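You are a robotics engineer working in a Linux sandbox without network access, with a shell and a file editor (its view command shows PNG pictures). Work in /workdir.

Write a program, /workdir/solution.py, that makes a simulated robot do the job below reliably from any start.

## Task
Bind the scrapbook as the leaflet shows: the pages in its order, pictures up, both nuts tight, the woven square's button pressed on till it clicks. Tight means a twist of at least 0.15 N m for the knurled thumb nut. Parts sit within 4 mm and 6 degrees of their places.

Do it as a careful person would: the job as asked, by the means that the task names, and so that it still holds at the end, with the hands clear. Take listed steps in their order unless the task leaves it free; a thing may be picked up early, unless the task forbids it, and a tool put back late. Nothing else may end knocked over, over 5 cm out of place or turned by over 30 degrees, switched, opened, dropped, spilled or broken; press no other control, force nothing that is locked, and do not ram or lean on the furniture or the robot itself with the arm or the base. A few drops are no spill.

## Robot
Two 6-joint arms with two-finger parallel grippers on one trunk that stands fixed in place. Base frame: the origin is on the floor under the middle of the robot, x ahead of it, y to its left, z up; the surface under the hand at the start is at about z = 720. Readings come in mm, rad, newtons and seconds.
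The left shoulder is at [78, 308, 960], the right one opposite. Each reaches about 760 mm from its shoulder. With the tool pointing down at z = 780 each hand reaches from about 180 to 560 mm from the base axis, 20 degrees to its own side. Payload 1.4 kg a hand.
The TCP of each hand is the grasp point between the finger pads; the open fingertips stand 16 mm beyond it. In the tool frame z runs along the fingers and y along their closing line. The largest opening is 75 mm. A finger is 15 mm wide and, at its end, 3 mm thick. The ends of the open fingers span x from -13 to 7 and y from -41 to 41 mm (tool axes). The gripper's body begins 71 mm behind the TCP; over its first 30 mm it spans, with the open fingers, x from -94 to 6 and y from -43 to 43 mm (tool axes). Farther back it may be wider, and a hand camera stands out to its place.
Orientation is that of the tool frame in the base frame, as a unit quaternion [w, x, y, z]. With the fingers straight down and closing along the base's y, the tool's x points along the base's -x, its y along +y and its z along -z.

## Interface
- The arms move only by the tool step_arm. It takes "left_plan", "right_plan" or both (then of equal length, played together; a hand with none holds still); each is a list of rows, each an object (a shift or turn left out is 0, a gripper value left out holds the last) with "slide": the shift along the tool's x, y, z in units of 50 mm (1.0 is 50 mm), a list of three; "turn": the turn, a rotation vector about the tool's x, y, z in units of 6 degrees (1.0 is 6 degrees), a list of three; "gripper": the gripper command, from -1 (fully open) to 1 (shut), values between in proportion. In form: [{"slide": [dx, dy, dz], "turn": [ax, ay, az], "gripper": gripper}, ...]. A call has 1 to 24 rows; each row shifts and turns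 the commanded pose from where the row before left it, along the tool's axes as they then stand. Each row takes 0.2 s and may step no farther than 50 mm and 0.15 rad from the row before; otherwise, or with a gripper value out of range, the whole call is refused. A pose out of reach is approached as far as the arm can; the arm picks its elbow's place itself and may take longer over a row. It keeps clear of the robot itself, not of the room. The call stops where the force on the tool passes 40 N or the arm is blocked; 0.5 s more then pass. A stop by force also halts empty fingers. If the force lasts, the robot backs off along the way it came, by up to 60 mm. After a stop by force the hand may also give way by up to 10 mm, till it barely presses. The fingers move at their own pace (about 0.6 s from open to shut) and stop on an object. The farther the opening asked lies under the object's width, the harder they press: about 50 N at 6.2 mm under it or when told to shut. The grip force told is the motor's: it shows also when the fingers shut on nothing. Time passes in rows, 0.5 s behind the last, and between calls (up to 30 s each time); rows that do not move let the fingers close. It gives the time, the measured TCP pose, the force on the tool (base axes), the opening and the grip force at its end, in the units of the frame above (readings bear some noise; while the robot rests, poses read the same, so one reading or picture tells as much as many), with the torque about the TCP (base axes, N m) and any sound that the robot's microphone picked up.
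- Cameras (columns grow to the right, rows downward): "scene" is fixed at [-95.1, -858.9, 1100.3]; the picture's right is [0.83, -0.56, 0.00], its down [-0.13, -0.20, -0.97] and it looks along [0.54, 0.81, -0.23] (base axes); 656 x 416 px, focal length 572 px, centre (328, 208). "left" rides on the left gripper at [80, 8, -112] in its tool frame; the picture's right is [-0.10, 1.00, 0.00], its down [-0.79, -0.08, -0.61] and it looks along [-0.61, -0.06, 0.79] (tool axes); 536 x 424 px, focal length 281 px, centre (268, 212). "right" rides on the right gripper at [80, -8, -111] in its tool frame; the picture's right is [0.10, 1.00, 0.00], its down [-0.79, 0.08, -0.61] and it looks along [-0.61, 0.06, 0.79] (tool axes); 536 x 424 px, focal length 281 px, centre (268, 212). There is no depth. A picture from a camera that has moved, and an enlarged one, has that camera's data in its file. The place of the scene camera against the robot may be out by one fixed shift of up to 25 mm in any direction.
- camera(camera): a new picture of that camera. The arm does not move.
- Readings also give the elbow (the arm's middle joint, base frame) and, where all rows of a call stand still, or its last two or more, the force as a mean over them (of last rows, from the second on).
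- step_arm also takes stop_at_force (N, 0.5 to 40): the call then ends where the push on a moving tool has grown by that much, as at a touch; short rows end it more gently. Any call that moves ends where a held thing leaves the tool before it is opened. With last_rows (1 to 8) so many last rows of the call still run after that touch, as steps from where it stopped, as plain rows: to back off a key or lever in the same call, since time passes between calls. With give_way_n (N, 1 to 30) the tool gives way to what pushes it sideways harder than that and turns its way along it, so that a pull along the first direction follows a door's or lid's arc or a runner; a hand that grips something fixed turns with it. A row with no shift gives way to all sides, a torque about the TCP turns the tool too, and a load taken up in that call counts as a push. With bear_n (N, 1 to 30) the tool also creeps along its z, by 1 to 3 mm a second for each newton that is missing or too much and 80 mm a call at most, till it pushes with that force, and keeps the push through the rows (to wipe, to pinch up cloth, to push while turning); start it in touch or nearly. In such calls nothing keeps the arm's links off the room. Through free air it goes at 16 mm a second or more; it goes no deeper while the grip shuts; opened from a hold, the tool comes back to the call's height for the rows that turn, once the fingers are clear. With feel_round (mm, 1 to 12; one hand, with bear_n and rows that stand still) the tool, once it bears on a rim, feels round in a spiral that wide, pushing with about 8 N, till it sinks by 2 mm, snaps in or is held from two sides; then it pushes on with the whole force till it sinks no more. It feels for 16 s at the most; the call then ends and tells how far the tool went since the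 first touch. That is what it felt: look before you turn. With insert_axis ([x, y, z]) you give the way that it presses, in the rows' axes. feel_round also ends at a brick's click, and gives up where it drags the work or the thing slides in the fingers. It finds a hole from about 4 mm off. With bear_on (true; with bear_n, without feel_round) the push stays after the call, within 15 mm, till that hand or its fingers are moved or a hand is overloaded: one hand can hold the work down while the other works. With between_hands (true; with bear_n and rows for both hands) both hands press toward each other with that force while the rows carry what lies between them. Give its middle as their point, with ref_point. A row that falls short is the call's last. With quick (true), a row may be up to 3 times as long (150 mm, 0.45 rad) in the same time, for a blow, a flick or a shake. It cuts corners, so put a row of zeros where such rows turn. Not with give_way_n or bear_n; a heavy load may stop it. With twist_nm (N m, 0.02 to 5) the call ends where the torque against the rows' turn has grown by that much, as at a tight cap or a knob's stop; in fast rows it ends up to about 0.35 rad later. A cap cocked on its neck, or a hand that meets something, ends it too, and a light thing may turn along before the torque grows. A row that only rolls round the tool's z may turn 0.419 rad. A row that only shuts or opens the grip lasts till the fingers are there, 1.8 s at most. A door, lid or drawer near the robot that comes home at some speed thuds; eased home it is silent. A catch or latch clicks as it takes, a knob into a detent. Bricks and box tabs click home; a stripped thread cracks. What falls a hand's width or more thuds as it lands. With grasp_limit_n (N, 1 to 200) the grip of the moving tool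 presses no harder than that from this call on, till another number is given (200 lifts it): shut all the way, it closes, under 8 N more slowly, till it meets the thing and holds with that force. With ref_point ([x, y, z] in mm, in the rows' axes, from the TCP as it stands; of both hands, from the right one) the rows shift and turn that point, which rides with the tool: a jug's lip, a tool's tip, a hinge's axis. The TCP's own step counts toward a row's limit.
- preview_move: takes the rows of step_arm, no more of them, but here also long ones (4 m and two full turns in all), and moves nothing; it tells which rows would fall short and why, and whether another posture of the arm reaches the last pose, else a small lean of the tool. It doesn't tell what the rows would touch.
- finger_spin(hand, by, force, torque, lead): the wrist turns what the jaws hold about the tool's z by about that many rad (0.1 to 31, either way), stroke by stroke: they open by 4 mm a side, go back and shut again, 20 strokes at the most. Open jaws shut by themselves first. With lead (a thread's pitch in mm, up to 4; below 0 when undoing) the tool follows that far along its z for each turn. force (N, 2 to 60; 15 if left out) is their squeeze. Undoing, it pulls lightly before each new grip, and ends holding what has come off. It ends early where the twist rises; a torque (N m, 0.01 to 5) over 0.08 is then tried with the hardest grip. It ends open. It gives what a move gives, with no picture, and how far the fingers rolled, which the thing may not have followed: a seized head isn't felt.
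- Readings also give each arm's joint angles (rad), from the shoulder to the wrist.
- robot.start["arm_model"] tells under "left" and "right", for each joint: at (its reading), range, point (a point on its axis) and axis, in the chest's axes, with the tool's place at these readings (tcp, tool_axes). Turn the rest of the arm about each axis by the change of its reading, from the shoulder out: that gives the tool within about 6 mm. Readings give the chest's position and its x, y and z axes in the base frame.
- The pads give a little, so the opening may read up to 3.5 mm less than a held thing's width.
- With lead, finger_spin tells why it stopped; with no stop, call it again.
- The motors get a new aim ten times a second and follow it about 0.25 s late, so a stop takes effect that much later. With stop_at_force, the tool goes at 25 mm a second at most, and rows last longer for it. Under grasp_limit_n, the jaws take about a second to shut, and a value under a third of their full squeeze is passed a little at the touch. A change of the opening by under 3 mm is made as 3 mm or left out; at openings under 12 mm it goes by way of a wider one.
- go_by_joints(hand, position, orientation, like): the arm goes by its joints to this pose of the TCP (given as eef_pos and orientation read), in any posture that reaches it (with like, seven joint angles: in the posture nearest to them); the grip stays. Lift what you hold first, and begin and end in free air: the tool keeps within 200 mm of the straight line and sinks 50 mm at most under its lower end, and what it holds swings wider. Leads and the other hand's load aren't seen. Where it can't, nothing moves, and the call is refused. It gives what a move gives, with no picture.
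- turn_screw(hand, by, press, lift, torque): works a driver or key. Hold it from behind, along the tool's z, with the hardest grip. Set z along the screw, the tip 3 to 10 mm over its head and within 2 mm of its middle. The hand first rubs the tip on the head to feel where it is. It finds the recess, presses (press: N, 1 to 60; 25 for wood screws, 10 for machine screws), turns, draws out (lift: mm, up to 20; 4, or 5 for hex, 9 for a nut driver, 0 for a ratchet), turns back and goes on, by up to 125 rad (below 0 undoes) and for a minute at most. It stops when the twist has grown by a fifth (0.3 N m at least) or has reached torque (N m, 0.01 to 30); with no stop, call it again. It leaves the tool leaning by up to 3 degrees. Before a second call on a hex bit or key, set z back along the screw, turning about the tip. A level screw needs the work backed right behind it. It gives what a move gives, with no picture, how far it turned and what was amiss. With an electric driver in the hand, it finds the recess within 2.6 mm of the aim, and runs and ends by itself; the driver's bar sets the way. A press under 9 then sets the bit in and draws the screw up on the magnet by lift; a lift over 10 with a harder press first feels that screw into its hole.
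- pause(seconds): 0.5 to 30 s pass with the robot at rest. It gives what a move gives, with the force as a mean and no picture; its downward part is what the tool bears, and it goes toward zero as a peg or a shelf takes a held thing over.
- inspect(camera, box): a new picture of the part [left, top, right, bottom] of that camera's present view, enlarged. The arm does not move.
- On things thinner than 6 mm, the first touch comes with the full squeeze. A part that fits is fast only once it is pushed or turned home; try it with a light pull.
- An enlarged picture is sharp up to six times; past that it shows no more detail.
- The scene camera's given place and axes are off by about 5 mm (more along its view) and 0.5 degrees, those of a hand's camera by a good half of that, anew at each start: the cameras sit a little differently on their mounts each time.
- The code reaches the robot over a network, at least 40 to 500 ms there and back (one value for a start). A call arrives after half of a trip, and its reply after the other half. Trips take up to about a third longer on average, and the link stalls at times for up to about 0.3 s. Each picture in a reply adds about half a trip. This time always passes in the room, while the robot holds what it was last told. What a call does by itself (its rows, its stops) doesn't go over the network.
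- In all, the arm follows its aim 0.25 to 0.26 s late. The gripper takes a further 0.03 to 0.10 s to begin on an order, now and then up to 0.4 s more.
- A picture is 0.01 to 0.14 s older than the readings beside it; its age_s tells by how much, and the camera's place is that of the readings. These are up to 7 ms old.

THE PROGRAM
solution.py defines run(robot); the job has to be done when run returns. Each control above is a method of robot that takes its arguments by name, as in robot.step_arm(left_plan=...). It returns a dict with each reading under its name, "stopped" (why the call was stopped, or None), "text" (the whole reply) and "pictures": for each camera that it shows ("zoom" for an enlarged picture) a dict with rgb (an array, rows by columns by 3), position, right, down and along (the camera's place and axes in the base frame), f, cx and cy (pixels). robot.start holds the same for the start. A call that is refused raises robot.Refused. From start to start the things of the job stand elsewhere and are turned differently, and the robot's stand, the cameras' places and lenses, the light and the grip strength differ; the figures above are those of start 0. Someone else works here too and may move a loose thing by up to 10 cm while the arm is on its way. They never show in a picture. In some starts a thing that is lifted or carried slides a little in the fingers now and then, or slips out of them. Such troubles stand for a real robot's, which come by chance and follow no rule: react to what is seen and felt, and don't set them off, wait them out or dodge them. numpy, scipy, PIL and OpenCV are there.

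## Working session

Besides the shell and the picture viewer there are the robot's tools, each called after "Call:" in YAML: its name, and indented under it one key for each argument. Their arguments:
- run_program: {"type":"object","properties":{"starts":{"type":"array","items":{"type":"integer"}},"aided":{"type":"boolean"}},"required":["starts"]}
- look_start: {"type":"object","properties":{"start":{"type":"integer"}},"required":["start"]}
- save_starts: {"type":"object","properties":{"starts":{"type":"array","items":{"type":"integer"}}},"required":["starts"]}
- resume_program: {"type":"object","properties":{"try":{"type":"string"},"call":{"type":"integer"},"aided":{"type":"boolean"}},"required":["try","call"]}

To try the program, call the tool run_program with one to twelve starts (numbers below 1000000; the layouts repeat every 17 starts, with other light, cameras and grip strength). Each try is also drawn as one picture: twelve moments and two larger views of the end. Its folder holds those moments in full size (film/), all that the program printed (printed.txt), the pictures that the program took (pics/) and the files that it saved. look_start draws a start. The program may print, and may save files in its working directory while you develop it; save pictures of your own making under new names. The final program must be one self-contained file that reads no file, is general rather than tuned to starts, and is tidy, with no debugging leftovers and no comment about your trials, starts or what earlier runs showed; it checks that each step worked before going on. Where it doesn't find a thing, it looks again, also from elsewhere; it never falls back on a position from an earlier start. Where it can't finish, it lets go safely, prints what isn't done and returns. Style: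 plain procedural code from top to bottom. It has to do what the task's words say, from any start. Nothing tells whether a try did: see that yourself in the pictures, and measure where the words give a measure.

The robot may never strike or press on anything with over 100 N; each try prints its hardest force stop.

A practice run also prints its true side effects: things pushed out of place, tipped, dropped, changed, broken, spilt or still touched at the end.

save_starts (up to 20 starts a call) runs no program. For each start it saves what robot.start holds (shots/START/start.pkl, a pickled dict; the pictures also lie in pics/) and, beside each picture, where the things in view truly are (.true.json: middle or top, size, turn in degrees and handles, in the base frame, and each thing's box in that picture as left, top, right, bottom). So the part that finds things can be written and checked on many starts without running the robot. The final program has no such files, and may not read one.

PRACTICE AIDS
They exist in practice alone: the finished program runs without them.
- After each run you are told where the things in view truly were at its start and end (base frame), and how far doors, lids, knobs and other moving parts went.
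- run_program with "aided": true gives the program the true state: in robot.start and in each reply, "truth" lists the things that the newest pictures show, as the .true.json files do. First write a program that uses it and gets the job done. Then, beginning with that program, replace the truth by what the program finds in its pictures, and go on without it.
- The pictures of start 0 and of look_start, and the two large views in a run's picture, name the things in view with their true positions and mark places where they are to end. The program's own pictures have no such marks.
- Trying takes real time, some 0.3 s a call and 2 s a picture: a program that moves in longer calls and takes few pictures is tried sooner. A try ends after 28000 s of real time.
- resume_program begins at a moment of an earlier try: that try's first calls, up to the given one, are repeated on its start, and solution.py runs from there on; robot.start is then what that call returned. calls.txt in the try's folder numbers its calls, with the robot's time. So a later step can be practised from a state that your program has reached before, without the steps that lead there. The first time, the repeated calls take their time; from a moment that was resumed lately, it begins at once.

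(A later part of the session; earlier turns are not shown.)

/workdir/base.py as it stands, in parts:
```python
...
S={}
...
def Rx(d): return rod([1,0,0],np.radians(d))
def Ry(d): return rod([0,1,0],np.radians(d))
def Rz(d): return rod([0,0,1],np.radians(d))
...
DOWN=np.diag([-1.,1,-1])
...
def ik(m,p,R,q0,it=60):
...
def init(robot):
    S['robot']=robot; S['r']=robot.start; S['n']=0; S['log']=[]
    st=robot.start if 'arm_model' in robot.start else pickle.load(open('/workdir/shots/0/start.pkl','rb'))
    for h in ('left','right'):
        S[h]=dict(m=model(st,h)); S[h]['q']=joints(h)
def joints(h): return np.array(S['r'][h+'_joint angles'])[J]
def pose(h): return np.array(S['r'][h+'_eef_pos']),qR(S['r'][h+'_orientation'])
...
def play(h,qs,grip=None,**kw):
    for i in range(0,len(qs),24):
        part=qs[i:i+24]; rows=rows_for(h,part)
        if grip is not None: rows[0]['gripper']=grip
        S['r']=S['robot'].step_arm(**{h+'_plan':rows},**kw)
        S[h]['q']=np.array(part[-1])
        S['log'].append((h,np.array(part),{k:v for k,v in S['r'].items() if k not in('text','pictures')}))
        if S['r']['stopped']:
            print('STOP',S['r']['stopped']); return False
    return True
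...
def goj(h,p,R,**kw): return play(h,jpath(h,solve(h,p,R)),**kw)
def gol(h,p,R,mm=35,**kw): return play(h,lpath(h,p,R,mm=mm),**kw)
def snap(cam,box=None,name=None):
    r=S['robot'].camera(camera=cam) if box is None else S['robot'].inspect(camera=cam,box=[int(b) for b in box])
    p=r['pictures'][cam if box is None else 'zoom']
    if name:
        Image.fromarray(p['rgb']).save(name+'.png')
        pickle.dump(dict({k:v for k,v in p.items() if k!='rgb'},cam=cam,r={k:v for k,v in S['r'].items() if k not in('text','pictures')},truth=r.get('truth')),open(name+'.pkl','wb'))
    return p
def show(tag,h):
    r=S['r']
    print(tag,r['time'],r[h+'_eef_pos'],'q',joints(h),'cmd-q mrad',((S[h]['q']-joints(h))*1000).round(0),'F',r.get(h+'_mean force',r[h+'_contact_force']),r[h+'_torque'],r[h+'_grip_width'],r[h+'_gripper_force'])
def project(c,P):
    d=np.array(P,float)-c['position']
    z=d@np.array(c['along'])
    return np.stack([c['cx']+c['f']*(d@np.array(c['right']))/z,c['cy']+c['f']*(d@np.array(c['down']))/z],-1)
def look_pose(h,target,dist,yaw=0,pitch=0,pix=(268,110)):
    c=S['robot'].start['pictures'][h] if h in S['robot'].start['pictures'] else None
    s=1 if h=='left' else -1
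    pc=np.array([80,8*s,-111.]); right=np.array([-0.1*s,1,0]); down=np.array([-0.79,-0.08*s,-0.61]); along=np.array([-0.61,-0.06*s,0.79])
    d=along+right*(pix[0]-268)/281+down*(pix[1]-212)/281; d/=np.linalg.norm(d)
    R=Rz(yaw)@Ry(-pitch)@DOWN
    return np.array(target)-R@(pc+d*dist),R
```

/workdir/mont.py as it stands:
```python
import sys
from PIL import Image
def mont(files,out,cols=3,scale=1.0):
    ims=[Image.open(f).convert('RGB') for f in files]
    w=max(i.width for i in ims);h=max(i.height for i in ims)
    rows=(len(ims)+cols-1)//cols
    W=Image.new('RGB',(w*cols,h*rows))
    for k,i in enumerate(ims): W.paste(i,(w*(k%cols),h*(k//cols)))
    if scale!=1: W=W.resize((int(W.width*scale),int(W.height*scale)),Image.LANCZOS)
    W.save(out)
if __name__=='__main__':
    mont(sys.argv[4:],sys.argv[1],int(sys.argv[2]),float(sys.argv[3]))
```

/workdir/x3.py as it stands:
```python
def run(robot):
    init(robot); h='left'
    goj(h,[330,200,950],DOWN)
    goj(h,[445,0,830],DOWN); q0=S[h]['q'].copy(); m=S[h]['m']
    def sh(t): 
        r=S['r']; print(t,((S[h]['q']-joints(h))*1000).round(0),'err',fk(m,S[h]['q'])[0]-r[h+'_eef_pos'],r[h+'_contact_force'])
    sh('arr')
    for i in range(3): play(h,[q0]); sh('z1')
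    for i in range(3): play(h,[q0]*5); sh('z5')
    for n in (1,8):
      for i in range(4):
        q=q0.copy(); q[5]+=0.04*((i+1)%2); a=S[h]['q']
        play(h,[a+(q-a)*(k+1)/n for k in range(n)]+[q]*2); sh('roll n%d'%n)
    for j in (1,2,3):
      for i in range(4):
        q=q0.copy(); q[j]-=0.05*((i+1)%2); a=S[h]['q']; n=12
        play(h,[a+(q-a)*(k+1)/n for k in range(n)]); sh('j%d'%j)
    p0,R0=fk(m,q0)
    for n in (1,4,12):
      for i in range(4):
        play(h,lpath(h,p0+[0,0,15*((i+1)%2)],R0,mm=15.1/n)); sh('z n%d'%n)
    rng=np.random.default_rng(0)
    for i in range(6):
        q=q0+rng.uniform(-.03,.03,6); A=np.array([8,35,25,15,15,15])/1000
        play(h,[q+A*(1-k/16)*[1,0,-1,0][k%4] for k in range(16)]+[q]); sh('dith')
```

Call:
run_program:
  starts: [4]

```text
start 4: the program crashed; ended at 99 s after 42 calls; force stops 0; side effects: none; picture: runs/006_start4/film.png
truly, at the start (base frame, mm): red scrapbook page middle [516.0, -308.0, 797.0], turned 180.0 degrees; spine spacer middle [485.0, 220.0, 735.0], turned -91.0 degrees; orange scrapbook page middle [348.0, -308.0, 797.0], turned 180.0 degrees; spine spacer middle [485.0, 176.0, 735.0], turned -90.0 degrees; yellow scrapbook page middle [432.0, -308.0, 797.0], turned 180.0 degrees; spine spacer middle [485.0, 132.0, 735.0], turned -89.0 degrees; green scrapbook page middle [474.0, -308.0, 797.0], turned -180.0 degrees; spine spacer middle [485.0, 88.0, 735.0], turned -91.0 degrees; purple scrapbook page middle [390.0, -308.0, 797.0], turned -180.0 degrees; spine spacer middle [485.0, 44.0, 735.0], turned -90.0 degrees; scrapbook front cover middle [555.0, -308.0, 792.0], turned 180.0 degrees; woven square middle [374.0, 195.0, 737.0], turned -78.0 degrees;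 wooden button middle [352.0, 118.0, 725.0], turned -148.0 degrees; knurled thumb nut middle [291.0, 234.0, 726.0], turned 166.0 degrees; knurled thumb nut middle [351.0, -10.0, 726.0], turned -17.0 degrees; yellow bead middle [330.0, -563.0, 727.0], turned 0.0 degrees
truly, at the end (base frame, mm): red scrapbook page middle [516.0, -308.0, 797.0], turned 180.0 degrees; spine spacer middle [485.0, 220.0, 735.0], turned -91.0 degrees; orange scrapbook page middle [348.0, -308.0, 797.0], turned 180.0 degrees; spine spacer middle [485.0, 176.0, 735.0], turned -90.0 degrees; yellow scrapbook page middle [432.0, -308.0, 797.0], turned 180.0 degrees; spine spacer middle [485.0, 132.0, 735.0], turned -89.0 degrees; green scrapbook page middle [474.0, -308.0, 797.0], turned -180.0 degrees; spine spacer middle [485.0, 88.0, 735.0], turned -91.0 degrees; purple scrapbook page middle [390.0, -308.0, 797.0], turned -180.0 degrees; spine spacer middle [485.0, 44.0, 735.0], turned -90.0 degrees; scrapbook front cover middle [555.0, -308.0, 792.0], turned 180.0 degrees; woven square middle [374.0, 195.0, 737.0], turned -78.0 degrees; wooden button middle [352.0, 118.0, 725.0], turned -148.0 degrees; knurled thumb nut middle [291.0, 234.0, 726.0], turned 166.0 degrees; knurled thumb nut middle [351.0, -10.0, 726.0], turned -17.0 degrees; scrapbook back cover middle [445.0, -83.0, 756.0], turned -90.0 degrees
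 2.  -2.] err [-9.55  7.44  2.63] [0.8, 0.7, -0.6]
z n4 [ -1.   8. -10.  12.   2.  -3.] err [-0.91  1.41 -1.5 ] [-0.1, 1.1, -0.2]
ik err 1.962769700931442 [0.61 1.34 0.26 1.54 1.57 0.61]
ik err 4.382100414141946 [0.61 1.34 0.25 1.54 1.57 0.61]
ik err 5.469579442668528 [0.61 1.34 0.25 1.54 1.57 0.61]
ik err 6.275918244223114 [0.61 1.34 0.25 1.54 1.57 0.61]
ik err 6.989697379092071 [0.61 1.34 0.25 1.54 1.57 0.61]
ik err 13.051391591825737 [0.61 1.31 0.28 1.54 1.57 0.61]
ik err 15.674611160477106 [0.61 1.3  0.3  1.53 1.57 0.61]
ik err 17.32764247037909 [0.61 1.29 0.32 1.53 1.57 0.61]
ik err 18.392775085598714 [0.61 1.28 0.34 1.52 1.57 0.61]
ik err 19.00388597861768 [0.61 1.27 0.36 1.51 1.57 0.61]
z n12 [ -1. -10.   1.  29.   2.  -2.] err [-4.45  3.94  5.93] [-1.5, 0.0, -0.2]
z n12 [-1. 13. 12.  8.  2. -3.] err [-4.81  3.91 -8.6 ] [-3.0, 2.1, 0.6]
ik err 1.9402218170111527 [0.61 1.34 0.26 1.54 1.57 0.61]
ik err 4.377790398023224 [0.61 1.34 0.25 1.54 1.57 0.61]
ik err 5.4683576340140805 [0.61 1.34 0.25 1.54 1.57 0.61]
ik err 6.275555957661448 [0.61 1.34 0.25 1.54 1.57 0.61]
ik err 6.989152812402912 [0.61 1.34 0.25 1.54 1.57 0.61]
ik err 13.044580873155551 [0.61 1.31 0.28 1.54 1.57 0.61]
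ik err 15.672229183202049 [0.61 1.3  0.3  1.53 1.57 0.61]
ik err 17.326799525622683 [0.61 1.29 0.32 1.53 1.57 0.61]
ik err 18.392647769859412 [0.61 1.28 0.34 1.52 1.57 0.61]
ik err 19.00388597861198 [0.61 1.27 0.36 1.51 1.57 0.61]
z n12 [  1. -12.   6.  28.   4.  -0.] err [-5.85  3.84  4.53] [-1.9, 2.1, -1.5]
z n12 [ 1.  4. 35.  8.  2. -3.] err [-8.01  5.31 -9.6 ] [0.0, 0.5, 0.3]
dith [  5. -23.  42. -30.   4.   1.] err [ 1.06 -1.99  1.52] [-1.1, 0.9, 0.3]
Traceback (most recent call last):
  File "solution.py", line 144, in run
    play(h,[q+A*(1-k/16)*[1,0,-1,0][k%4] for k in range(16)]+[q]); sh('dith')
    ~~~~^^^^^^^^^^^^^^^^^^^^^^^^^^^^^^^^^^^^^^^^^^^^^^^^^^^^^^^^^
  File "solution.py", line 64, in play
    S['r']=S['robot'].step_arm(**{h+'_plan':rows},**kw)
           ~~~~~~~~~~~~~~~~~~~^^^^^^^^^^^^^^^^^^^^^^^^^
Refused: row 1 steps farther than a row can; nothing moved
```

```bash
cd /workdir; head -28 runs/006_start4/printed.txt
```

```text
arr [  1.  34. -58.  33.   7.   3.] err [-0.3  0.9 -3. ] [-4.2, 2.9, 0.3]
z1 [  1.  34. -53.  31.   7.   3.] err [-0.5  1.4 -3.5] [-1.4, 1.1, 0.4]
z1 [  1.  34. -53.  31.   7.   3.] err [-0.5  1.4 -3.5] [-0.5, 1.8, 1.1]
z1 [  1.  32. -53.  31.   7.   3.] err [-0.5  1.4 -3.3] [-1.2, 1.2, -0.3]
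z5 [  1.  32. -53.  31.   7.   3.] err [-0.5  1.4 -3.3] [-1.5, 1.9, -0.2]
z5 [  1.  32. -51.  31.   7.   3.] err [-0.5  1.4 -3.3] [-1.5, 2.1, 0.3]
z5 [  1.  32. -51.  31.   7.   3.] err [-0.5  1.5 -3.3] [-2.1, 0.6, 0.5]
roll n1 [ 1.  4. 11. 12.  7.  6.] err [-4.27  3.95 -4.7 ] [-0.9, 1.6, -0.4]
roll n1 [  1.  11. -15.  10.   5.  -6.] err [-0.6  1.1 -1.8] [-2.1, 1.0, 0.4]
roll n1 [-1. -5. 38.  6.  4.  4.] err [-6.37  5.25 -6.1 ] [0.0, 1.1, 0.6]
roll n1 [ -1.   1. -36.  22.   4.  -8.] err [ 2.  -0.3  7.8] [1.7, -1.4, -1.4]
roll n8 [ 1. -3. -6. 13.  4.  6.] err [-1.37  0.85  2.6 ] [1.8, -0.9, 0.2]
roll n8 [  1.   2. -15.  12.   4. -11.] err [0.2 0.5 2.6] [0.2, 0.0, 0.5]
roll n8 [-1. 11.  1. 12.  2.  4.] err [-3.47  2.85 -5.6 ] [-1.8, 0.8, 2.1]
roll n8 [ -1.  11. -37.  20.   2. -11.] err [1.1 0.2 2.9] [-0.6, 0.9, -0.4]
j1 [  1.  22. -90.  47.   4.  -3.] err [ 3.04 -2.09 10.02] [4.1, -3.8, -1.3]
j1 [  1.  18. -11.  12.   2.  -3.] err [-2.6  1.3 -5.8] [-1.5, 1.5, 0.4]
j1 [ -1.  -7. -36.  17.   2.  -3.] err [ 2.94 -1.59 11.42] [3.6, -2.7, -1.2]
j1 [ -1.  41. -62.  36.   2.  -3.] err [-0.7  1.3 -5. ] [-2.2, 2.6, 0.4]
j2 [ -1. -41.  59. -32.   2.  -3.] err [ 1.58 -0.58  5.99] [0.4, 0.0, -0.7]
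j2 [-1. 15. -8. 12.  2. -3.] err [-2.5  2.4 -5.2] [-1.6, 1.6, 0.0]
j2 [ -1. -50.  61. -37.   2.  -3.] err [ 3.08 -1.58  8.99] [0.5, -0.2, -1.3]
j2 [ -1.   1. -34.  19.   2.  -3.] err [ 2.2 -0.6  7.2] [2.4, -2.0, -0.3]
j3 [ -1.  -8. -13.   7.   2.  -3.] err [ 1.67 -0.61  6.2 ] [2.7, -2.9, -0.7]
j3 [ -1.   8. -11.   8.   2.  -3.] err [-0.2  1.4 -0.9] [-2.9, 1.8, 0.7]
j3 [ -1.  -3.  22. -19.   2.  -3.] err [ 0.87  0.19 -4.  ] [0.4, 0.3, 0.7]
j3 [ -3. -11.  39.   3.  -0.  -3.] err [-5.1  4.8 -2.9] [-2.0, 1.6, 0.0]
ik err 19.003885978615457 [0.61 1.27 0.36 1.51 1.57 0.61]
```

```bash
cd /workdir; sed -i 's/\[445,0,830\]/[420,130,800]/; s/for i in range(3): play(h,\[q0\]\*5)/for i in range(1): play(h,[q0]*5)/' x3.py; sed -i "s/A=np.array(\[8,35,25,15,15,15\])/A=np.array([8,30,20,12,12,12])/; s/rng.uniform(-.03,.03,6)/rng.uniform(-.01,.01,6)/" x3.py; cat base.py x3.py > solution.py
```

```text
(no output)
```

Call:
run_program:
  starts: [4]

```text
start 4: the program ran to its end; ended at 114 s after 44 calls; force stops 0; side effects: none; picture: runs/007_start4/film.png
truly, at the start (base frame, mm): red scrapbook page middle [516.0, -308.0, 797.0], turned 180.0 degrees; spine spacer middle [485.0, 220.0, 735.0], turned -91.0 degrees; orange scrapbook page middle [348.0, -308.0, 797.0], turned 180.0 degrees; spine spacer middle [485.0, 176.0, 735.0], turned -90.0 degrees; yellow scrapbook page middle [432.0, -308.0, 797.0], turned 180.0 degrees; spine spacer middle [485.0, 132.0, 735.0], turned -89.0 degrees; green scrapbook page middle [474.0, -308.0, 797.0], turned -180.0 degrees; spine spacer middle [485.0, 88.0, 735.0], turned -91.0 degrees; purple scrapbook page middle [390.0, -308.0, 797.0], turned -180.0 degrees; spine spacer middle [485.0, 44.0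, 735.0], turned -90.0 degrees; scrapbook front cover middle [555.0, -308.0, 792.0], turned 180.0 degrees; woven square middle [374.0, 195.0, 737.0], turned -78.0 degrees; wooden button middle [352.0, 118.0, 725.0], turned -148.0 degrees; knurled thumb nut middle [291.0, 234.0, 726.0], turned 166.0 degrees; knurled thumb nut middle [351.0, -10.0, 726.0], turned -17.0 degrees; yellow bead middle [330.0, -563.0, 727.0], turned 0.0 degrees
truly, at the end (base frame, mm): red scrapbook page middle [516.0, -308.0, 797.0], turned 180.0 degrees; spine spacer middle [485.0, 220.0, 735.0], turned -91.0 degrees; orange scrapbook page middle [348.0, -308.0, 797.0], turned 180.0 degrees; spine spacer middle [485.0, 176.0, 735.0], turned -90.0 degrees; yellow scrapbook page middle [432.0, -308.0, 797.0], turned 180.0 degrees; spine spacer middle [485.0, 132.0, 735.0], turned -89.0 degrees; green scrapbook page middle [474.0, -308.0, 797.0], turned -180.0 degrees; spine spacer middle [485.0, 88.0, 735.0], turned -91.0 degrees; purple scrapbook page middle [390.0, -308.0, 797.0], turned -180.0 degrees; spine spacer middle [485.0, 44.0, 735.0], turned -90.0 degrees; scrapbook front cover middle [555.0, -308.0, 792.0], turned 180.0 degrees; woven square middle [374.0, 195.0, 737.0], turned -78.0 degrees; wooden button middle [352.0, 118.0, 725.0], turned -148.0 degrees; knurled thumb nut middle [291.0, 234.0, 726.0], turned 166.0 degrees; knurled thumb nut middle [351.0, -10.0, 726.0], turned -17.0 degrees; yellow bead middle [330.0, -563.0, 727.0], turned 0.0 degrees
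  9. -1. -2.  4. -9.] err [-0.1  0.8 -3.2] [-1.5, 1.1, 0.7]
roll n8 [ 0.  9. -1. -2.  4.  5.] err [-0.27  0.24 -3.  ] [-1.1, 0.6, 0.6]
roll n8 [  0.   9.  -1.  -2.   4. -14.] err [-0.2  1.  -3.3] [-1.1, 0.2, 0.6]
roll n8 [ 2.  9. -1.  3.  5.  7.] err [-1.37  0.34 -3.1 ] [0.3, -0.2, 0.9]
roll n8 [  0.   9.  -1.   2.   4. -10.] err [-1.2  1.5 -3.1] [-1.2, 1.0, 0.8]
j1 [ -2. -18.  -0.  -4.   2.  -5.] err [ 3.43 -0.82  6.58] [4.3, -1.5, -0.9]
j1 [-2. 19. -3.  3.  2. -3.] err [-2.3  1.6 -6.5] [0.6, -1.3, 0.9]
j1 [  0. -18.   2.  -2.   2.  -3.] err [ 2.63 -0.72  6.78] [1.3, -1.2, -1.3]
j1 [-2. 18. -0. -0.  2. -3.] err [-2.2  1.6 -6.7] [0.9, 0.1, 0.6]
j2 [ 0.  9. -3. -4.  2. -3.] err [ 0.86  0.01 -2.92] [-1.5, 0.2, -0.5]
j2 [ 0.  7.  4. -2.  2. -3.] err [-1.9  1.2 -3.8] [0.4, 0.7, 0.5]
j2 [-2.  5. -8. -0. -0. -3.] err [ 1.96 -0.29 -0.52] [-2.2, 1.3, 0.0]
j2 [ 0.  5. -1.  5.  2. -3.] err [-1.3  0.6 -1.6] [1.4, -0.3, 0.0]
j3 [-2.  5. -3.  6. -0. -3.] err [-0.98  1.32 -1.62] [2.5, -0.9, 0.0]
j3 [ 0.  5. -5. 10.  2. -3.] err [-1.7  0.7 -0.5] [-0.4, -0.2, 0.4]
j3 [-2.  4.  2. -6. -0. -3.] err [ 0.82  0.62 -1.82] [-3.4, 0.8, 1.0]
j3 [ 0.  5. -1.  7.  2. -3.] err [-1.6  1.3 -1.1] [0.7, -0.5, -0.4]
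z n1 [  2. -17. -16.   7.   2.  -2.] err [ 5.2 -3.2  9.7] [1.3, -0.3, -1.1]
z n1 [ 0.  5.  9. -2.  2. -2.] err [-3.   1.5 -3.5] [0.6, -0.1, -0.4]
z n1 [ -2. -17. -11.   7.   2.  -3.] err [ 4.2 -1.   9. ] [1.7, -1.6, -1.0]
z n1 [-2.  5.  6. -0.  2. -3.] err [-1.7  1.7 -2.8] [2.6, -0.6, 0.4]
z n4 [  0. -17. -11.   7.   2.  -2.] err [ 4.7 -1.6  8.9] [-0.4, 0.3, -1.0]
z n4 [-2.  5.  4. -2.  2. -3.] err [-1.   1.2 -2.9] [1.3, 0.1, 0.6]
z n4 [  0. -13. -16.   8.   2.  -2.] err [ 5.4 -2.   8.7] [0.3, 0.4, -0.5]
z n4 [ 0.  9.  2. -4.  2. -2.] err [-0.7  1.  -3.6] [2.1, -0.5, -0.1]
z n12 [ -2. -13. -11.   7.   2.  -2.] err [ 4.2 -1.1  7.5] [0.3, 0.7, -2.4]
z n12 [ 0.  9.  7. -7.  2. -3.] err [-1.9  1.1 -5.3] [0.1, 1.0, 1.1]
z n12 [  0. -13.  -9.   5.   2.  -2.] err [ 3.4 -0.8  6.9] [1.0, -0.5, -0.8]
z n12 [ 0.  9.  9. -9.  2. -2.] err [-1.9  1.1 -5.5] [0.4, -0.5, -0.3]
dith [ 0. -3.  5. -8.  3. -0.] err [ 1.06  0.28 -0.44] [-1.1, 0.5, 0.1]
dith [-0. -2.  1. -3.  1. -1.] err [1.07 0.36 0.68] [0.3, -0.5, -0.6]
dith [-1. -0.  3. -7.  2. -1.] err [ 1.19  0.23 -0.32] [0.6, -0.5, 0.8]
dith [-4. -4.  1. -8.  1. -2.] err [2.69 0.6  0.75] [-1.7, 0.4, 0.0]
dith [ 1. -2.  3. -7.  1. -2.] err [0.9  0.1  0.06] [1.3, -0.7, 0.6]
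dith [ 1. -0.  1. -3.  2. -1.] err [ 0.64 -0.11  0.1 ] [0.0, 0.7, -0.1]
```

```bash
cd /workdir; head -18 runs/007_start4/printed.txt
```

```text
arr [  4.  18. -15.   2.   5.   2.] err [ 2.2 -1.5 -3.4] [-4.4, 1.7, 1.0]
z1 [  2.  18. -15.   2.   5.   2.] err [ 2.5 -1.  -3.4] [-2.3, 1.1, 0.8]
z1 [  2.  18. -15.   2.   5.   2.] err [ 2.3 -1.1 -3.5] [-2.5, 1.6, -0.2]
z1 [  2.  18. -15.   2.   5.   2.] err [ 2.3 -1.1 -3.5] [-2.2, 1.2, 0.1]
z5 [  2.  16. -15.   2.   5.   2.] err [ 2.2 -1.  -3.5] [-2.4, 1.9, 0.2]
roll n1 [  2.  14. -12.   2.   7.   9.] err [ 1.83 -1.16 -3.1 ] [-1.5, 0.9, 0.0]
roll n1 [ 0.  9. -3. -4.  5. -7.] err [ 0.7  0.5 -3.4] [-2.2, 1.1, 0.6]
roll n1 [ 0.  9. -3. -2.  5.  5.] err [-0.17  0.04 -3.3 ] [-1.7, 1.1, 0.6]
roll n1 [ 0.  9. -1. -2.  4. -9.] err [-0.1  0.8 -3.2] [-1.5, 1.1, 0.7]
roll n8 [ 0.  9. -1. -2.  4.  5.] err [-0.27  0.24 -3.  ] [-1.1, 0.6, 0.6]
roll n8 [  0.   9.  -1.  -2.   4. -14.] err [-0.2  1.  -3.3] [-1.1, 0.2, 0.6]
roll n8 [ 2.  9. -1.  3.  5.  7.] err [-1.37  0.34 -3.1 ] [0.3, -0.2, 0.9]
roll n8 [  0.   9.  -1.   2.   4. -10.] err [-1.2  1.5 -3.1] [-1.2, 1.0, 0.8]
j1 [ -2. -18.  -0.  -4.   2.  -5.] err [ 3.43 -0.82  6.58] [4.3, -1.5, -0.9]
j1 [-2. 19. -3.  3.  2. -3.] err [-2.3  1.6 -6.5] [0.6, -1.3, 0.9]
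j1 [  0. -18.   2.  -2.   2.  -3.] err [ 2.63 -0.72  6.78] [1.3, -1.2, -1.3]
j1 [-2. 18. -0. -0.  2. -3.] err [-2.2  1.6 -6.7] [0.9, 0.1, 0.6]
j2 [ 0.  9. -3. -4.  2. -3.] err [ 0.86  0.01 -2.92] [-1.5, 0.2, -0.5]
```

```bash
cd /workdir
cat > x4.py <<'EOF'
def run(robot):
    init(robot)
    B=np.array([445,17,739.]); h='right'
    def zoomat(cam,P,w,name):
        c=snap(cam); u,v=project(c,P); snap(cam,[max(0,u-w),max(0,v-w*0.79),u+w,v+w*0.79],name)
    p,R=look_pose('left',B+[0,58,38],215,yaw=-60,pitch=15,pix=(268,100)); print(p)
    goj('left',p+[0,0,80],R); goj('left',p,R); c=snap('left',name='L0'); zoomat('left',B+[0,58,30],50,'L0z')
    R=Rz(90)@DOWN
    goj(h,[500,-208,920],R); goj(h,[516,-208,900],R,grip=0.2); snap(h,name='R0')
    gol(h,[516,-215,838],R,mm=10); show('at',h); snap(h,name='R1')
    play(h,[S[h]['q']],grip=1); show('shut',h); snap(h,name='R2'); zoomat('scene',[516,-208,830],70,'S0')
    gol(h,[516,-215,870],R,mm=5); show('up',h); 
    gol(h,[460,-215,1000],R) if False else None
    goj(h,[490,-215,990],Ry(-12)@R); show('up2',h); zoomat('scene',[490,-208,920],80,'S1')
    F=Rx(-38)@np.array([[0,-1,0],[1,0,0],[0,0,1.]]).T
    G=np.array([[0,-1,0],[0,0,1],[-1,0,0.]]).T
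    g=np.array([104,-7,0])
    goj(h,B+[0,40,140]+F@g,F@G); show('over',h)
    gol(h,B+[0,50,62]+F@g,F@G,mm=15); show('hover',h)
    snap('left',name='L1'); zoomat('left',B+[0,45,60],60,'L1z'); snap(h,name='R3'); zoomat('scene',B+[0,-80,130],150,'S2')
    zoomat('scene',[552,-208,800],35,'S3')
EOF
cat base.py x4.py > solution.py
```

```text
(no output)
```

Call:
save_starts:
  starts: [17,34,19,36,30,47]

```text
shots/17: start.pkl, pics/000_scene.true.json, pics/000_right.true.json, pics/000_left.true.json
shots/34: start.pkl, pics/000_scene.true.json, pics/000_right.true.json, pics/000_left.true.json
shots/19: start.pkl, pics/000_scene.true.json, pics/000_right.true.json, pics/000_left.true.json
shots/36: start.pkl, pics/000_scene.true.json, pics/000_right.true.json, pics/000_left.true.json
shots/30: start.pkl, pics/000_scene.true.json, pics/000_right.true.json, pics/000_left.true.json
shots/47: start.pkl, pics/000_scene.true.json, pics/000_right.true.json, pics/000_left.true.json
```

Call:
run_program:
  starts: [13]
  aided: true

```text
start 13: the program ran to its end; ended at 25 s after 28 calls; force stops 0; side effects: none; picture: runs/009_start13/film.png
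truly, at the start (base frame, mm): red scrapbook page middle [516.0, -208.0, 797.0], turned 180.0 degrees; spine spacer middle [485.0, 320.0, 735.0], turned -91.0 degrees; orange scrapbook page middle [348.0, -208.0, 797.0], turned 180.0 degrees; spine spacer middle [485.0, 276.0, 735.0], turned -90.0 degrees; yellow scrapbook page middle [432.0, -208.0, 797.0], turned 180.0 degrees; spine spacer middle [485.0, 232.0, 735.0], turned -89.0 degrees; green scrapbook page middle [474.0, -208.0, 797.0], turned -180.0 degrees; spine spacer middle [485.0, 188.0, 735.0], turned -91.0 degrees; purple scrapbook page middle [390.0, -208.0, 797.0], turned -180.0 degrees; spine spacer middle [485.0, 144.0, 735.0], turned -90.0 degrees; scrapbook front cover middle [555.0, -208.0, 792.0], turned 180.0 degrees; woven square middle [374.0, 302.0, 737.0], turned -91.0 degrees; wooden button middle [351.0, 89.0, 725.0], turned 10.0 degrees; knurled thumb nut middle [528.0, -54.0, 726.0], turned 145.0 degrees; knurled thumb nut middle [319.0, 22.0, 726.0], turned -27.0 degrees; long stem middle [490.0, -498.0, 791.0], turned -90.0 degrees
truly, at the end (base frame, mm): red scrapbook page middle [495.0, -209.0, 809.0], turned -178.0 degrees; spine spacer middle [485.0, 320.0, 735.0], turned -91.0 degrees; orange scrapbook page middle [348.0, -208.0, 797.0], turned 180.0 degrees; spine spacer middle [485.0, 276.0, 735.0], turned -90.0 degrees; yellow scrapbook page middle [432.0, -208.0, 797.0], turned 180.0 degrees; spine spacer middle [485.0, 232.0, 735.0], turned -89.0 degrees; green scrapbook page middle [473.0, -208.0, 797.0], turned -180.0 degrees; spine spacer middle [485.0, 188.0, 735.0], turned -91.0 degrees; purple scrapbook page middle [390.0, -208.0, 797.0], turned -180.0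 degrees; spine spacer middle [485.0, 144.0, 735.0], turned -90.0 degrees; scrapbook front cover middle [555.0, -208.0, 792.0], turned 180.0 degrees; woven square middle [374.0, 302.0, 737.0], turned -91.0 degrees; wooden button middle [351.0, 89.0, 725.0], turned 10.0 degrees; knurled thumb nut middle [528.0, -54.0, 726.0], turned 145.0 degrees; knurled thumb nut middle [319.0, 22.0, 726.0], turned -27.0 degrees; scrapbook back cover middle [445.0, 17.0, 756.0], turned -90.0 degrees
[440.69  77.72 874.83]
at 11.4 [515.7, -211.9, 845.7] q [ 0.28  0.88  1.1   1.15  1.57 -1.28] cmd-q mrad [ -5.  19.  -3.  -3.   4. -10.] F [0.6, 0.9, 1.5] [-0.01, 0.02, -0.03] 30.3 0.1
shut 12.7 [517.0, -211.9, 844.3] q [ 0.28  0.88  1.11  1.14  1.57 -1.32] cmd-q mrad [ -5.  19. -10.   3.   4.  28.] F [-0.08, 0.49, 1.73] [0.1, 0.26, 0.32] 4.1 49.9
up 15.4 [516.2, -212.2, 855.5] q [ 0.28  0.89  1.03  1.23  1.57 -1.33] cmd-q mrad [ -5. -20. -21.  29.   5.  35.] F [-4.7, -2.4, -4.9] [-0.02, -0.07, 0.37] 3.7 50.4
STOP stopped in row 4 (right hand): the held thing left the tool; the commanded pose is now the measured one
up2 17.1 [503.4, -216.9, 957.0] q [ 0.29  0.62  1.11  1.26  1.61 -1.29] cmd-q mrad [  22. -101.   36.   14.   24.   24.] F [0.0, -0.2, -0.6] [0.0, -0.02, 0.02] 0.0 34.2
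over 21.6 [449.9, -29.8, 920.0] q [0.31 0.71 1.38 0.72 0.72 0.48] cmd-q mrad [ 20. -92.  64. -28.  10.  26.] F [2.1, 0.4, 0.1] [-0.06, 0.01, -0.02] 0.0 34.2
hover 23.4 [446.7, -18.8, 843.9] q [0.33 0.83 1.5  0.45 0.72 0.51] cmd-q mrad [ 17. -89.  70. -31.  18.  22.] F [0.7, -1.1, 0.5] [-0.05, 0.02, 0.02] 0.0 33.7
```

```bash
cd /workdir; python3 -c "
import json,pickle
for i in [0,17,34,2,19,36,13,30,47]:
    t=json.load(open(f'shots/{i}/pics/000_scene.true.json'))
    print(i,' | '.join('%s %d,%d y%d'%(x['name'].replace('scrapbook ','').replace('spine ','')[:4],*x['centre'][:2],x['yaw']) for x in t['things'] if 'page' not in x['name'] or 'red' in x['name']))
"; d=runs/008_start13; python3 mont.py pics/a.png 3 0.9 $d/{L0,L0z,R1,R2,S0,S1,L1,L1z,R3,S2,S3}.png
```

```text
0 red  466,-358 y180 | spac 435,170 y-91 | spac 435,126 y-90 | spac 435,82 y-89 | spac 435,38 y-91 | spac 435,-6 y-90 | fron 505,-358 y180 | wove 320,147 y-86 | wood 560,172 y-17 | knur 311,-205 y41 | yell 280,-563 y0 | yell 280,-613 y0
17 red  466,-358 y180 | spac 435,170 y-91 | spac 435,126 y-90 | spac 435,82 y-89 | spac 435,38 y-91 | spac 435,-6 y-90 | fron 505,-358 y180 | wove 320,147 y-86 | wood 560,172 y-17 | knur 311,-205 y41 | knur 476,-212 y-25 | back 395,-133 y-90
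34 red  466,-358 y180 | spac 435,170 y-91 | spac 435,126 y-90 | spac 435,82 y-89 | spac 435,38 y-91 | spac 435,-6 y-90 | fron 505,-358 y180 | wove 320,147 y-86 | wood 560,172 y-17 | knur 311,-205 y41 | knur 476,-212 y-25 | yell 280,-563 y0
2 red  566,-258 y180 | spac 535,270 y-91 | spac 535,226 y-90 | spac 535,182 y-89 | spac 535,138 y-91 | spac 535,94 y-90 | fron 605,-258 y180 | wove 414,240 y-88 | wood 572,0 y11 | knur 598,-125 y-134 | knur 701,245 y-42 | yell 380,-463 y0
19 red  566,-258 y180 | spac 535,270 y-91 | spac 535,226 y-90 | spac 535,182 y-89 | spac 535,138 y-91 | spac 535,94 y-90 | fron 605,-258 y180 | wove 414,240 y-88 | wood 572,0 y11 | knur 598,-125 y-134 | knur 701,245 y-42 | yell 380,-463 y0
36 red  566,-258 y180 | spac 535,270 y-91 | spac 535,226 y-90 | spac 535,182 y-89 | spac 535,138 y-91 | spac 535,94 y-90 | fron 605,-258 y180 | wove 414,240 y-88 | wood 572,0 y11 | knur 598,-125 y-134 | knur 701,245 y-42 | yell 380,-513 y0
13 red  516,-208 y180 | spac 485,320 y-91 | spac 485,276 y-90 | spac 485,232 y-89 | spac 485,188 y-91 | spac 485,144 y-90 | fron 555,-208 y180 | wove 374,302 y-91 | wood 351,89 y10 | knur 528,-54 y145 | knur 319,22 y-27 | long 490,-498 y-90
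30 red  516,-208 y180 | spac 485,320 y-91 | spac 485,276 y-90 | spac 485,232 y-89 | spac 485,188 y-91 | spac 485,144 y-90 | fron 555,-208 y180 | wove 374,302 y-91 | wood 351,89 y10 | knur 528,-54 y145 | knur 319,22 y-27 | back 445,17 y-90
47 red  516,-208 y180 | spac 485,320 y-91 | spac 485,276 y-90 | spac 485,232 y-89 | spac 485,188 y-91 | spac 485,144 y-90 | fron 555,-208 y180 | wove 374,302 y-91 | wood 351,89 y10 | knur 528,-54 y145 | knur 319,22 y-27 | long 490,-498 y-90Traceback (most recent call last):
  File "/workdir/mont.py", line 12, in <module>
    mont(sys.argv[4:],sys.argv[1],int(sys.argv[2]),float(sys.argv[3]))
    ~~~~^^^^^^^^^^^^^^^^^^^^^^^^^^^^^^^^^^^^^^^^^^^^^^^^^^^^^^^^^^^^^^
  File "/workdir/mont.py", line 4, in mont
    ims=[Image.open(f).convert('RGB') for f in files]
         ~~~~~~~~~~^^^
    fp = builtins.open(filename, "rb")
FileNotFoundError: [Errno 2] No such file or directory: 'runs/008_start13/L0.png'
```

View /workdir/pics/a.png

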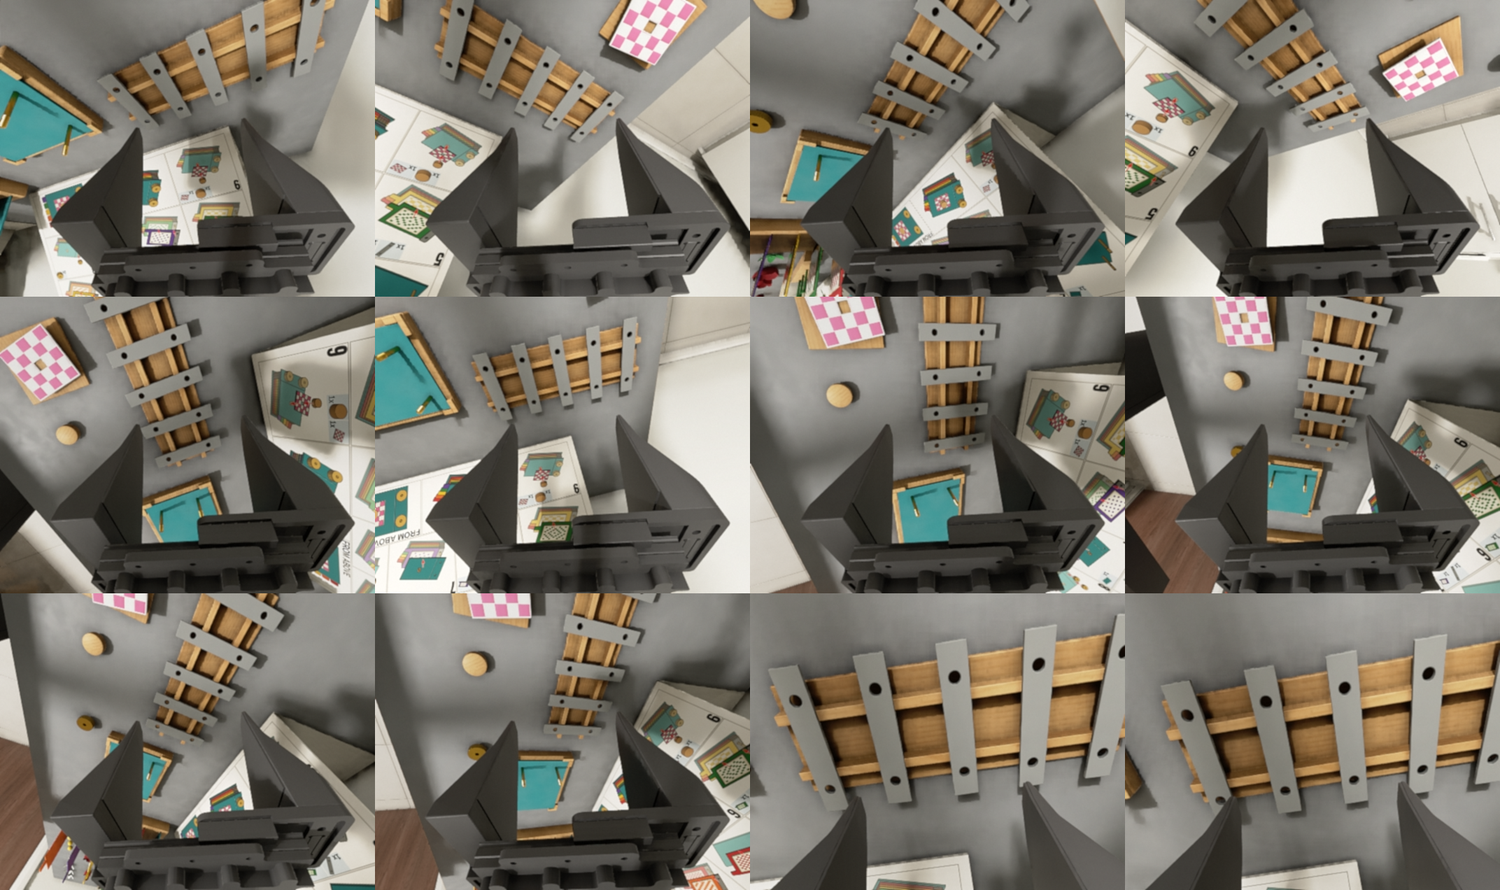

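```bash
cd /workdir; ls runs; d=runs/009_start13; python3 mont.py pics/a.png 3 0.9 $d/{L0,L0z,R1,R2,S0,S1,L1,R3,S2}.png
```

```text
002_start13
003_start0
004_start13
005_start4
006_start4
007_start4
009_start13
```

View /workdir/pics/a.png

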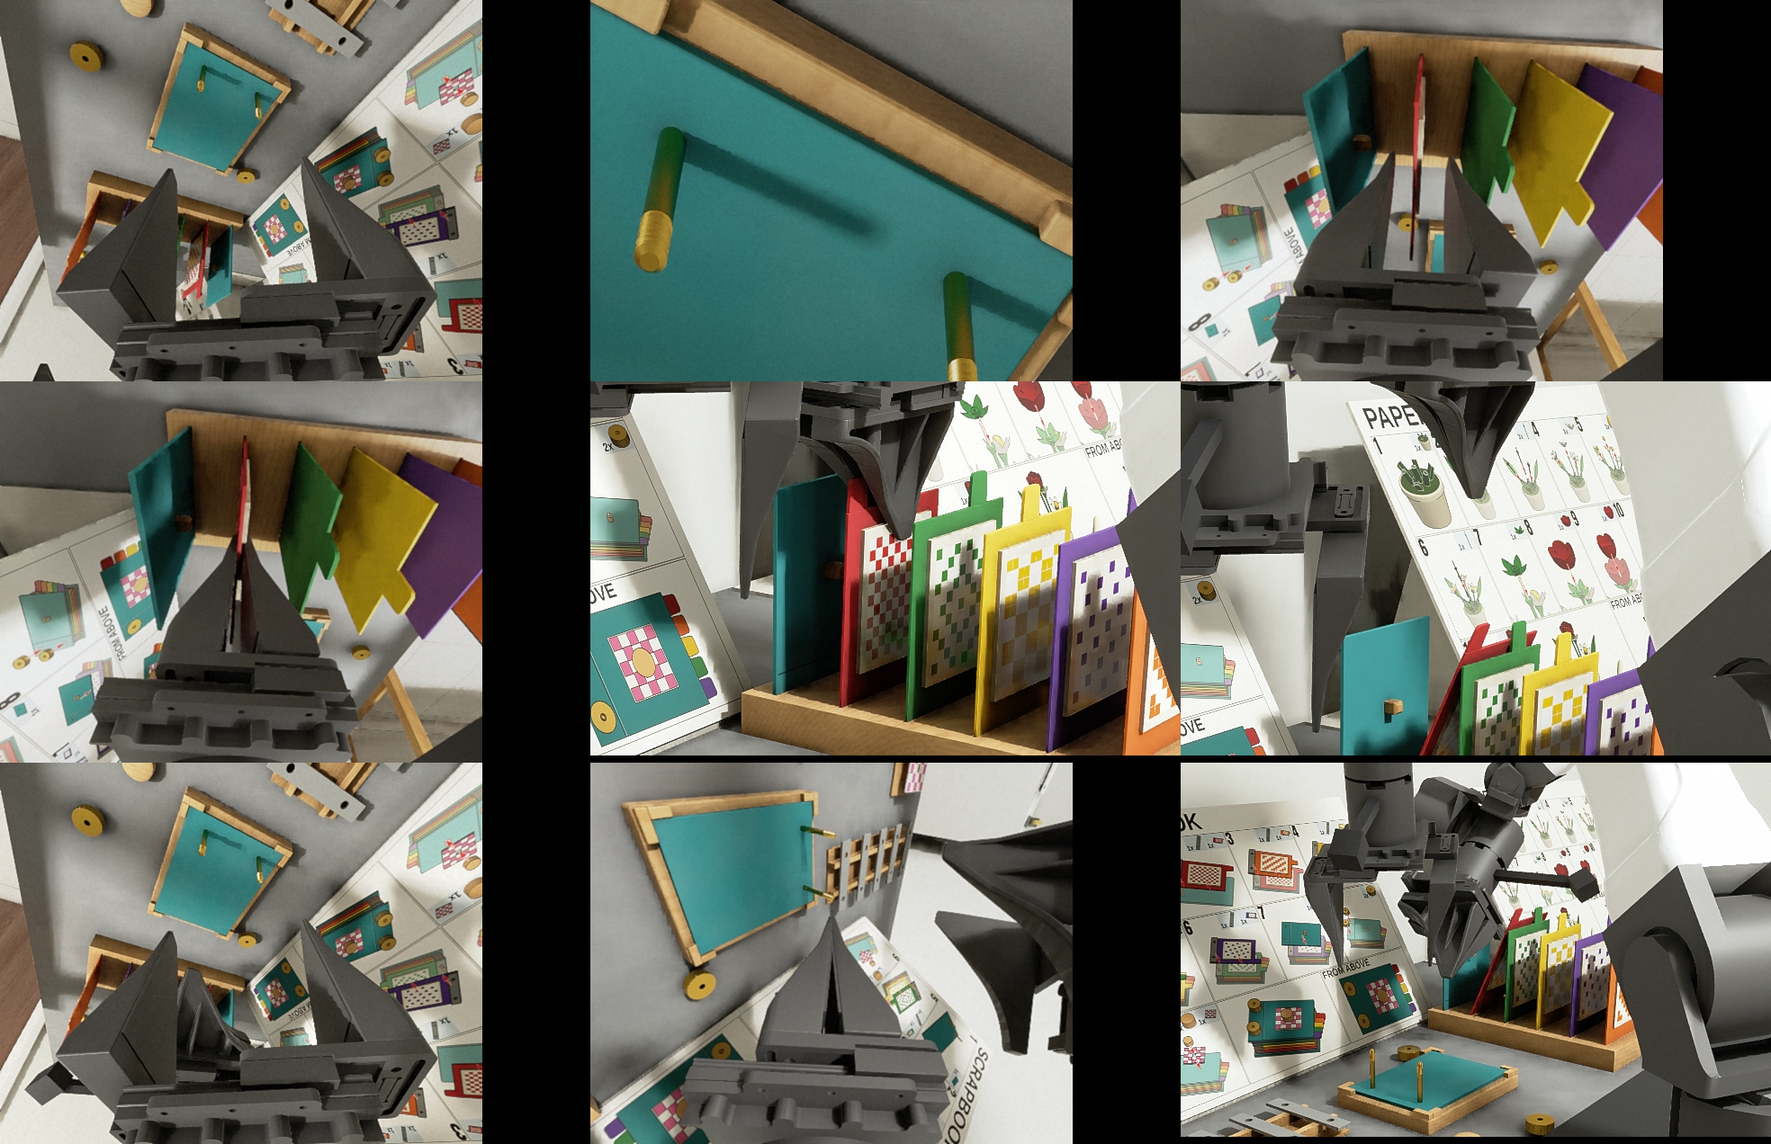

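```bash
cd /workdir
python3 - <<'EOF'
s=open('base.py').read()
s=s.replace("""            print('STOP',S['r']['stopped']); return False""","""            print('STOP',S['r']['stopped']); S[h]['q']=ik(S[h]['m'],*pose(h),joints(h))[0]; return False""")
open('base.py','w').write(s)
EOF
cat > x5.py <<'EOF'
def run(robot):
    init(robot); h='right'
    T={t['name']:np.array(t['centre']) for t in robot.start['truth']}
    red=T['red scrapbook page']; B=np.array([red[0]-71,red[1]+225,739.])
    F=Rx(-38)@np.array([[0,-1,0],[1,0,0],[0,0,1.]]).T
    G=np.array([[0,-1,0],[0,0,1],[-1,0,0.]]).T
    g=np.array([104,-7,0]); R=Rz(90)@DOWN
    goj('left',[300,330,950],DOWN)
    for k,dx in enumerate((-13,-97,29)):
        x,y=B[0]+dx,B[1]-225
        goj(h,[x-10,y,930],R,grip=0.2); gol(h,[x,y,895],R)
        gol(h,[x,y-5,832],R,mm=10)
        play(h,[S[h]['q']],grip=1); r=S['r']; o=['shut',r[h+'_grip_width'],r[h+'_gripper_force'],r[h+'_torque'][2]]
        ok=gol(h,[x,y-5,880],R,mm=5); r=S['r']; o+=['up',r[h+'_eef_pos'][2],r[h+'_grip_width'],r[h+'_contact_force'][2]]
        ok=ok and gol(h,[x,y-5,900],R,mm=5)
        ok=ok and gol(h,[x,y+110,900],R,mm=12); o+=['out',S['r'][h+'_grip_width']]
        if ok and k==0: snap(h,name='R0')
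        for i in range(3):
            ok=ok and goj(h,B+[0,40,120]+F@g,F@G); ok=ok and gol(h,B+[0,50,70]+F@g,F@G,mm=15); o+=[S['r'][h+'_grip_width']]
            if ok and k==0 and i in(0,2): snap(h,name='R%d'%(i+1))
        print(o,ok)
        if ok:
            gol(h,B+[0,35,20]+F@g,F@G,mm=10); play(h,[S[h]['q']],grip=0.2); gol(h,B+[0,35,20]+F@(g+[50,0,0]),F@G,mm=10)
        goj(h,B+[0,20,120]+F@g,F@G)
EOF
cat base.py x5.py > solution.py
```

```text
(no output)
```

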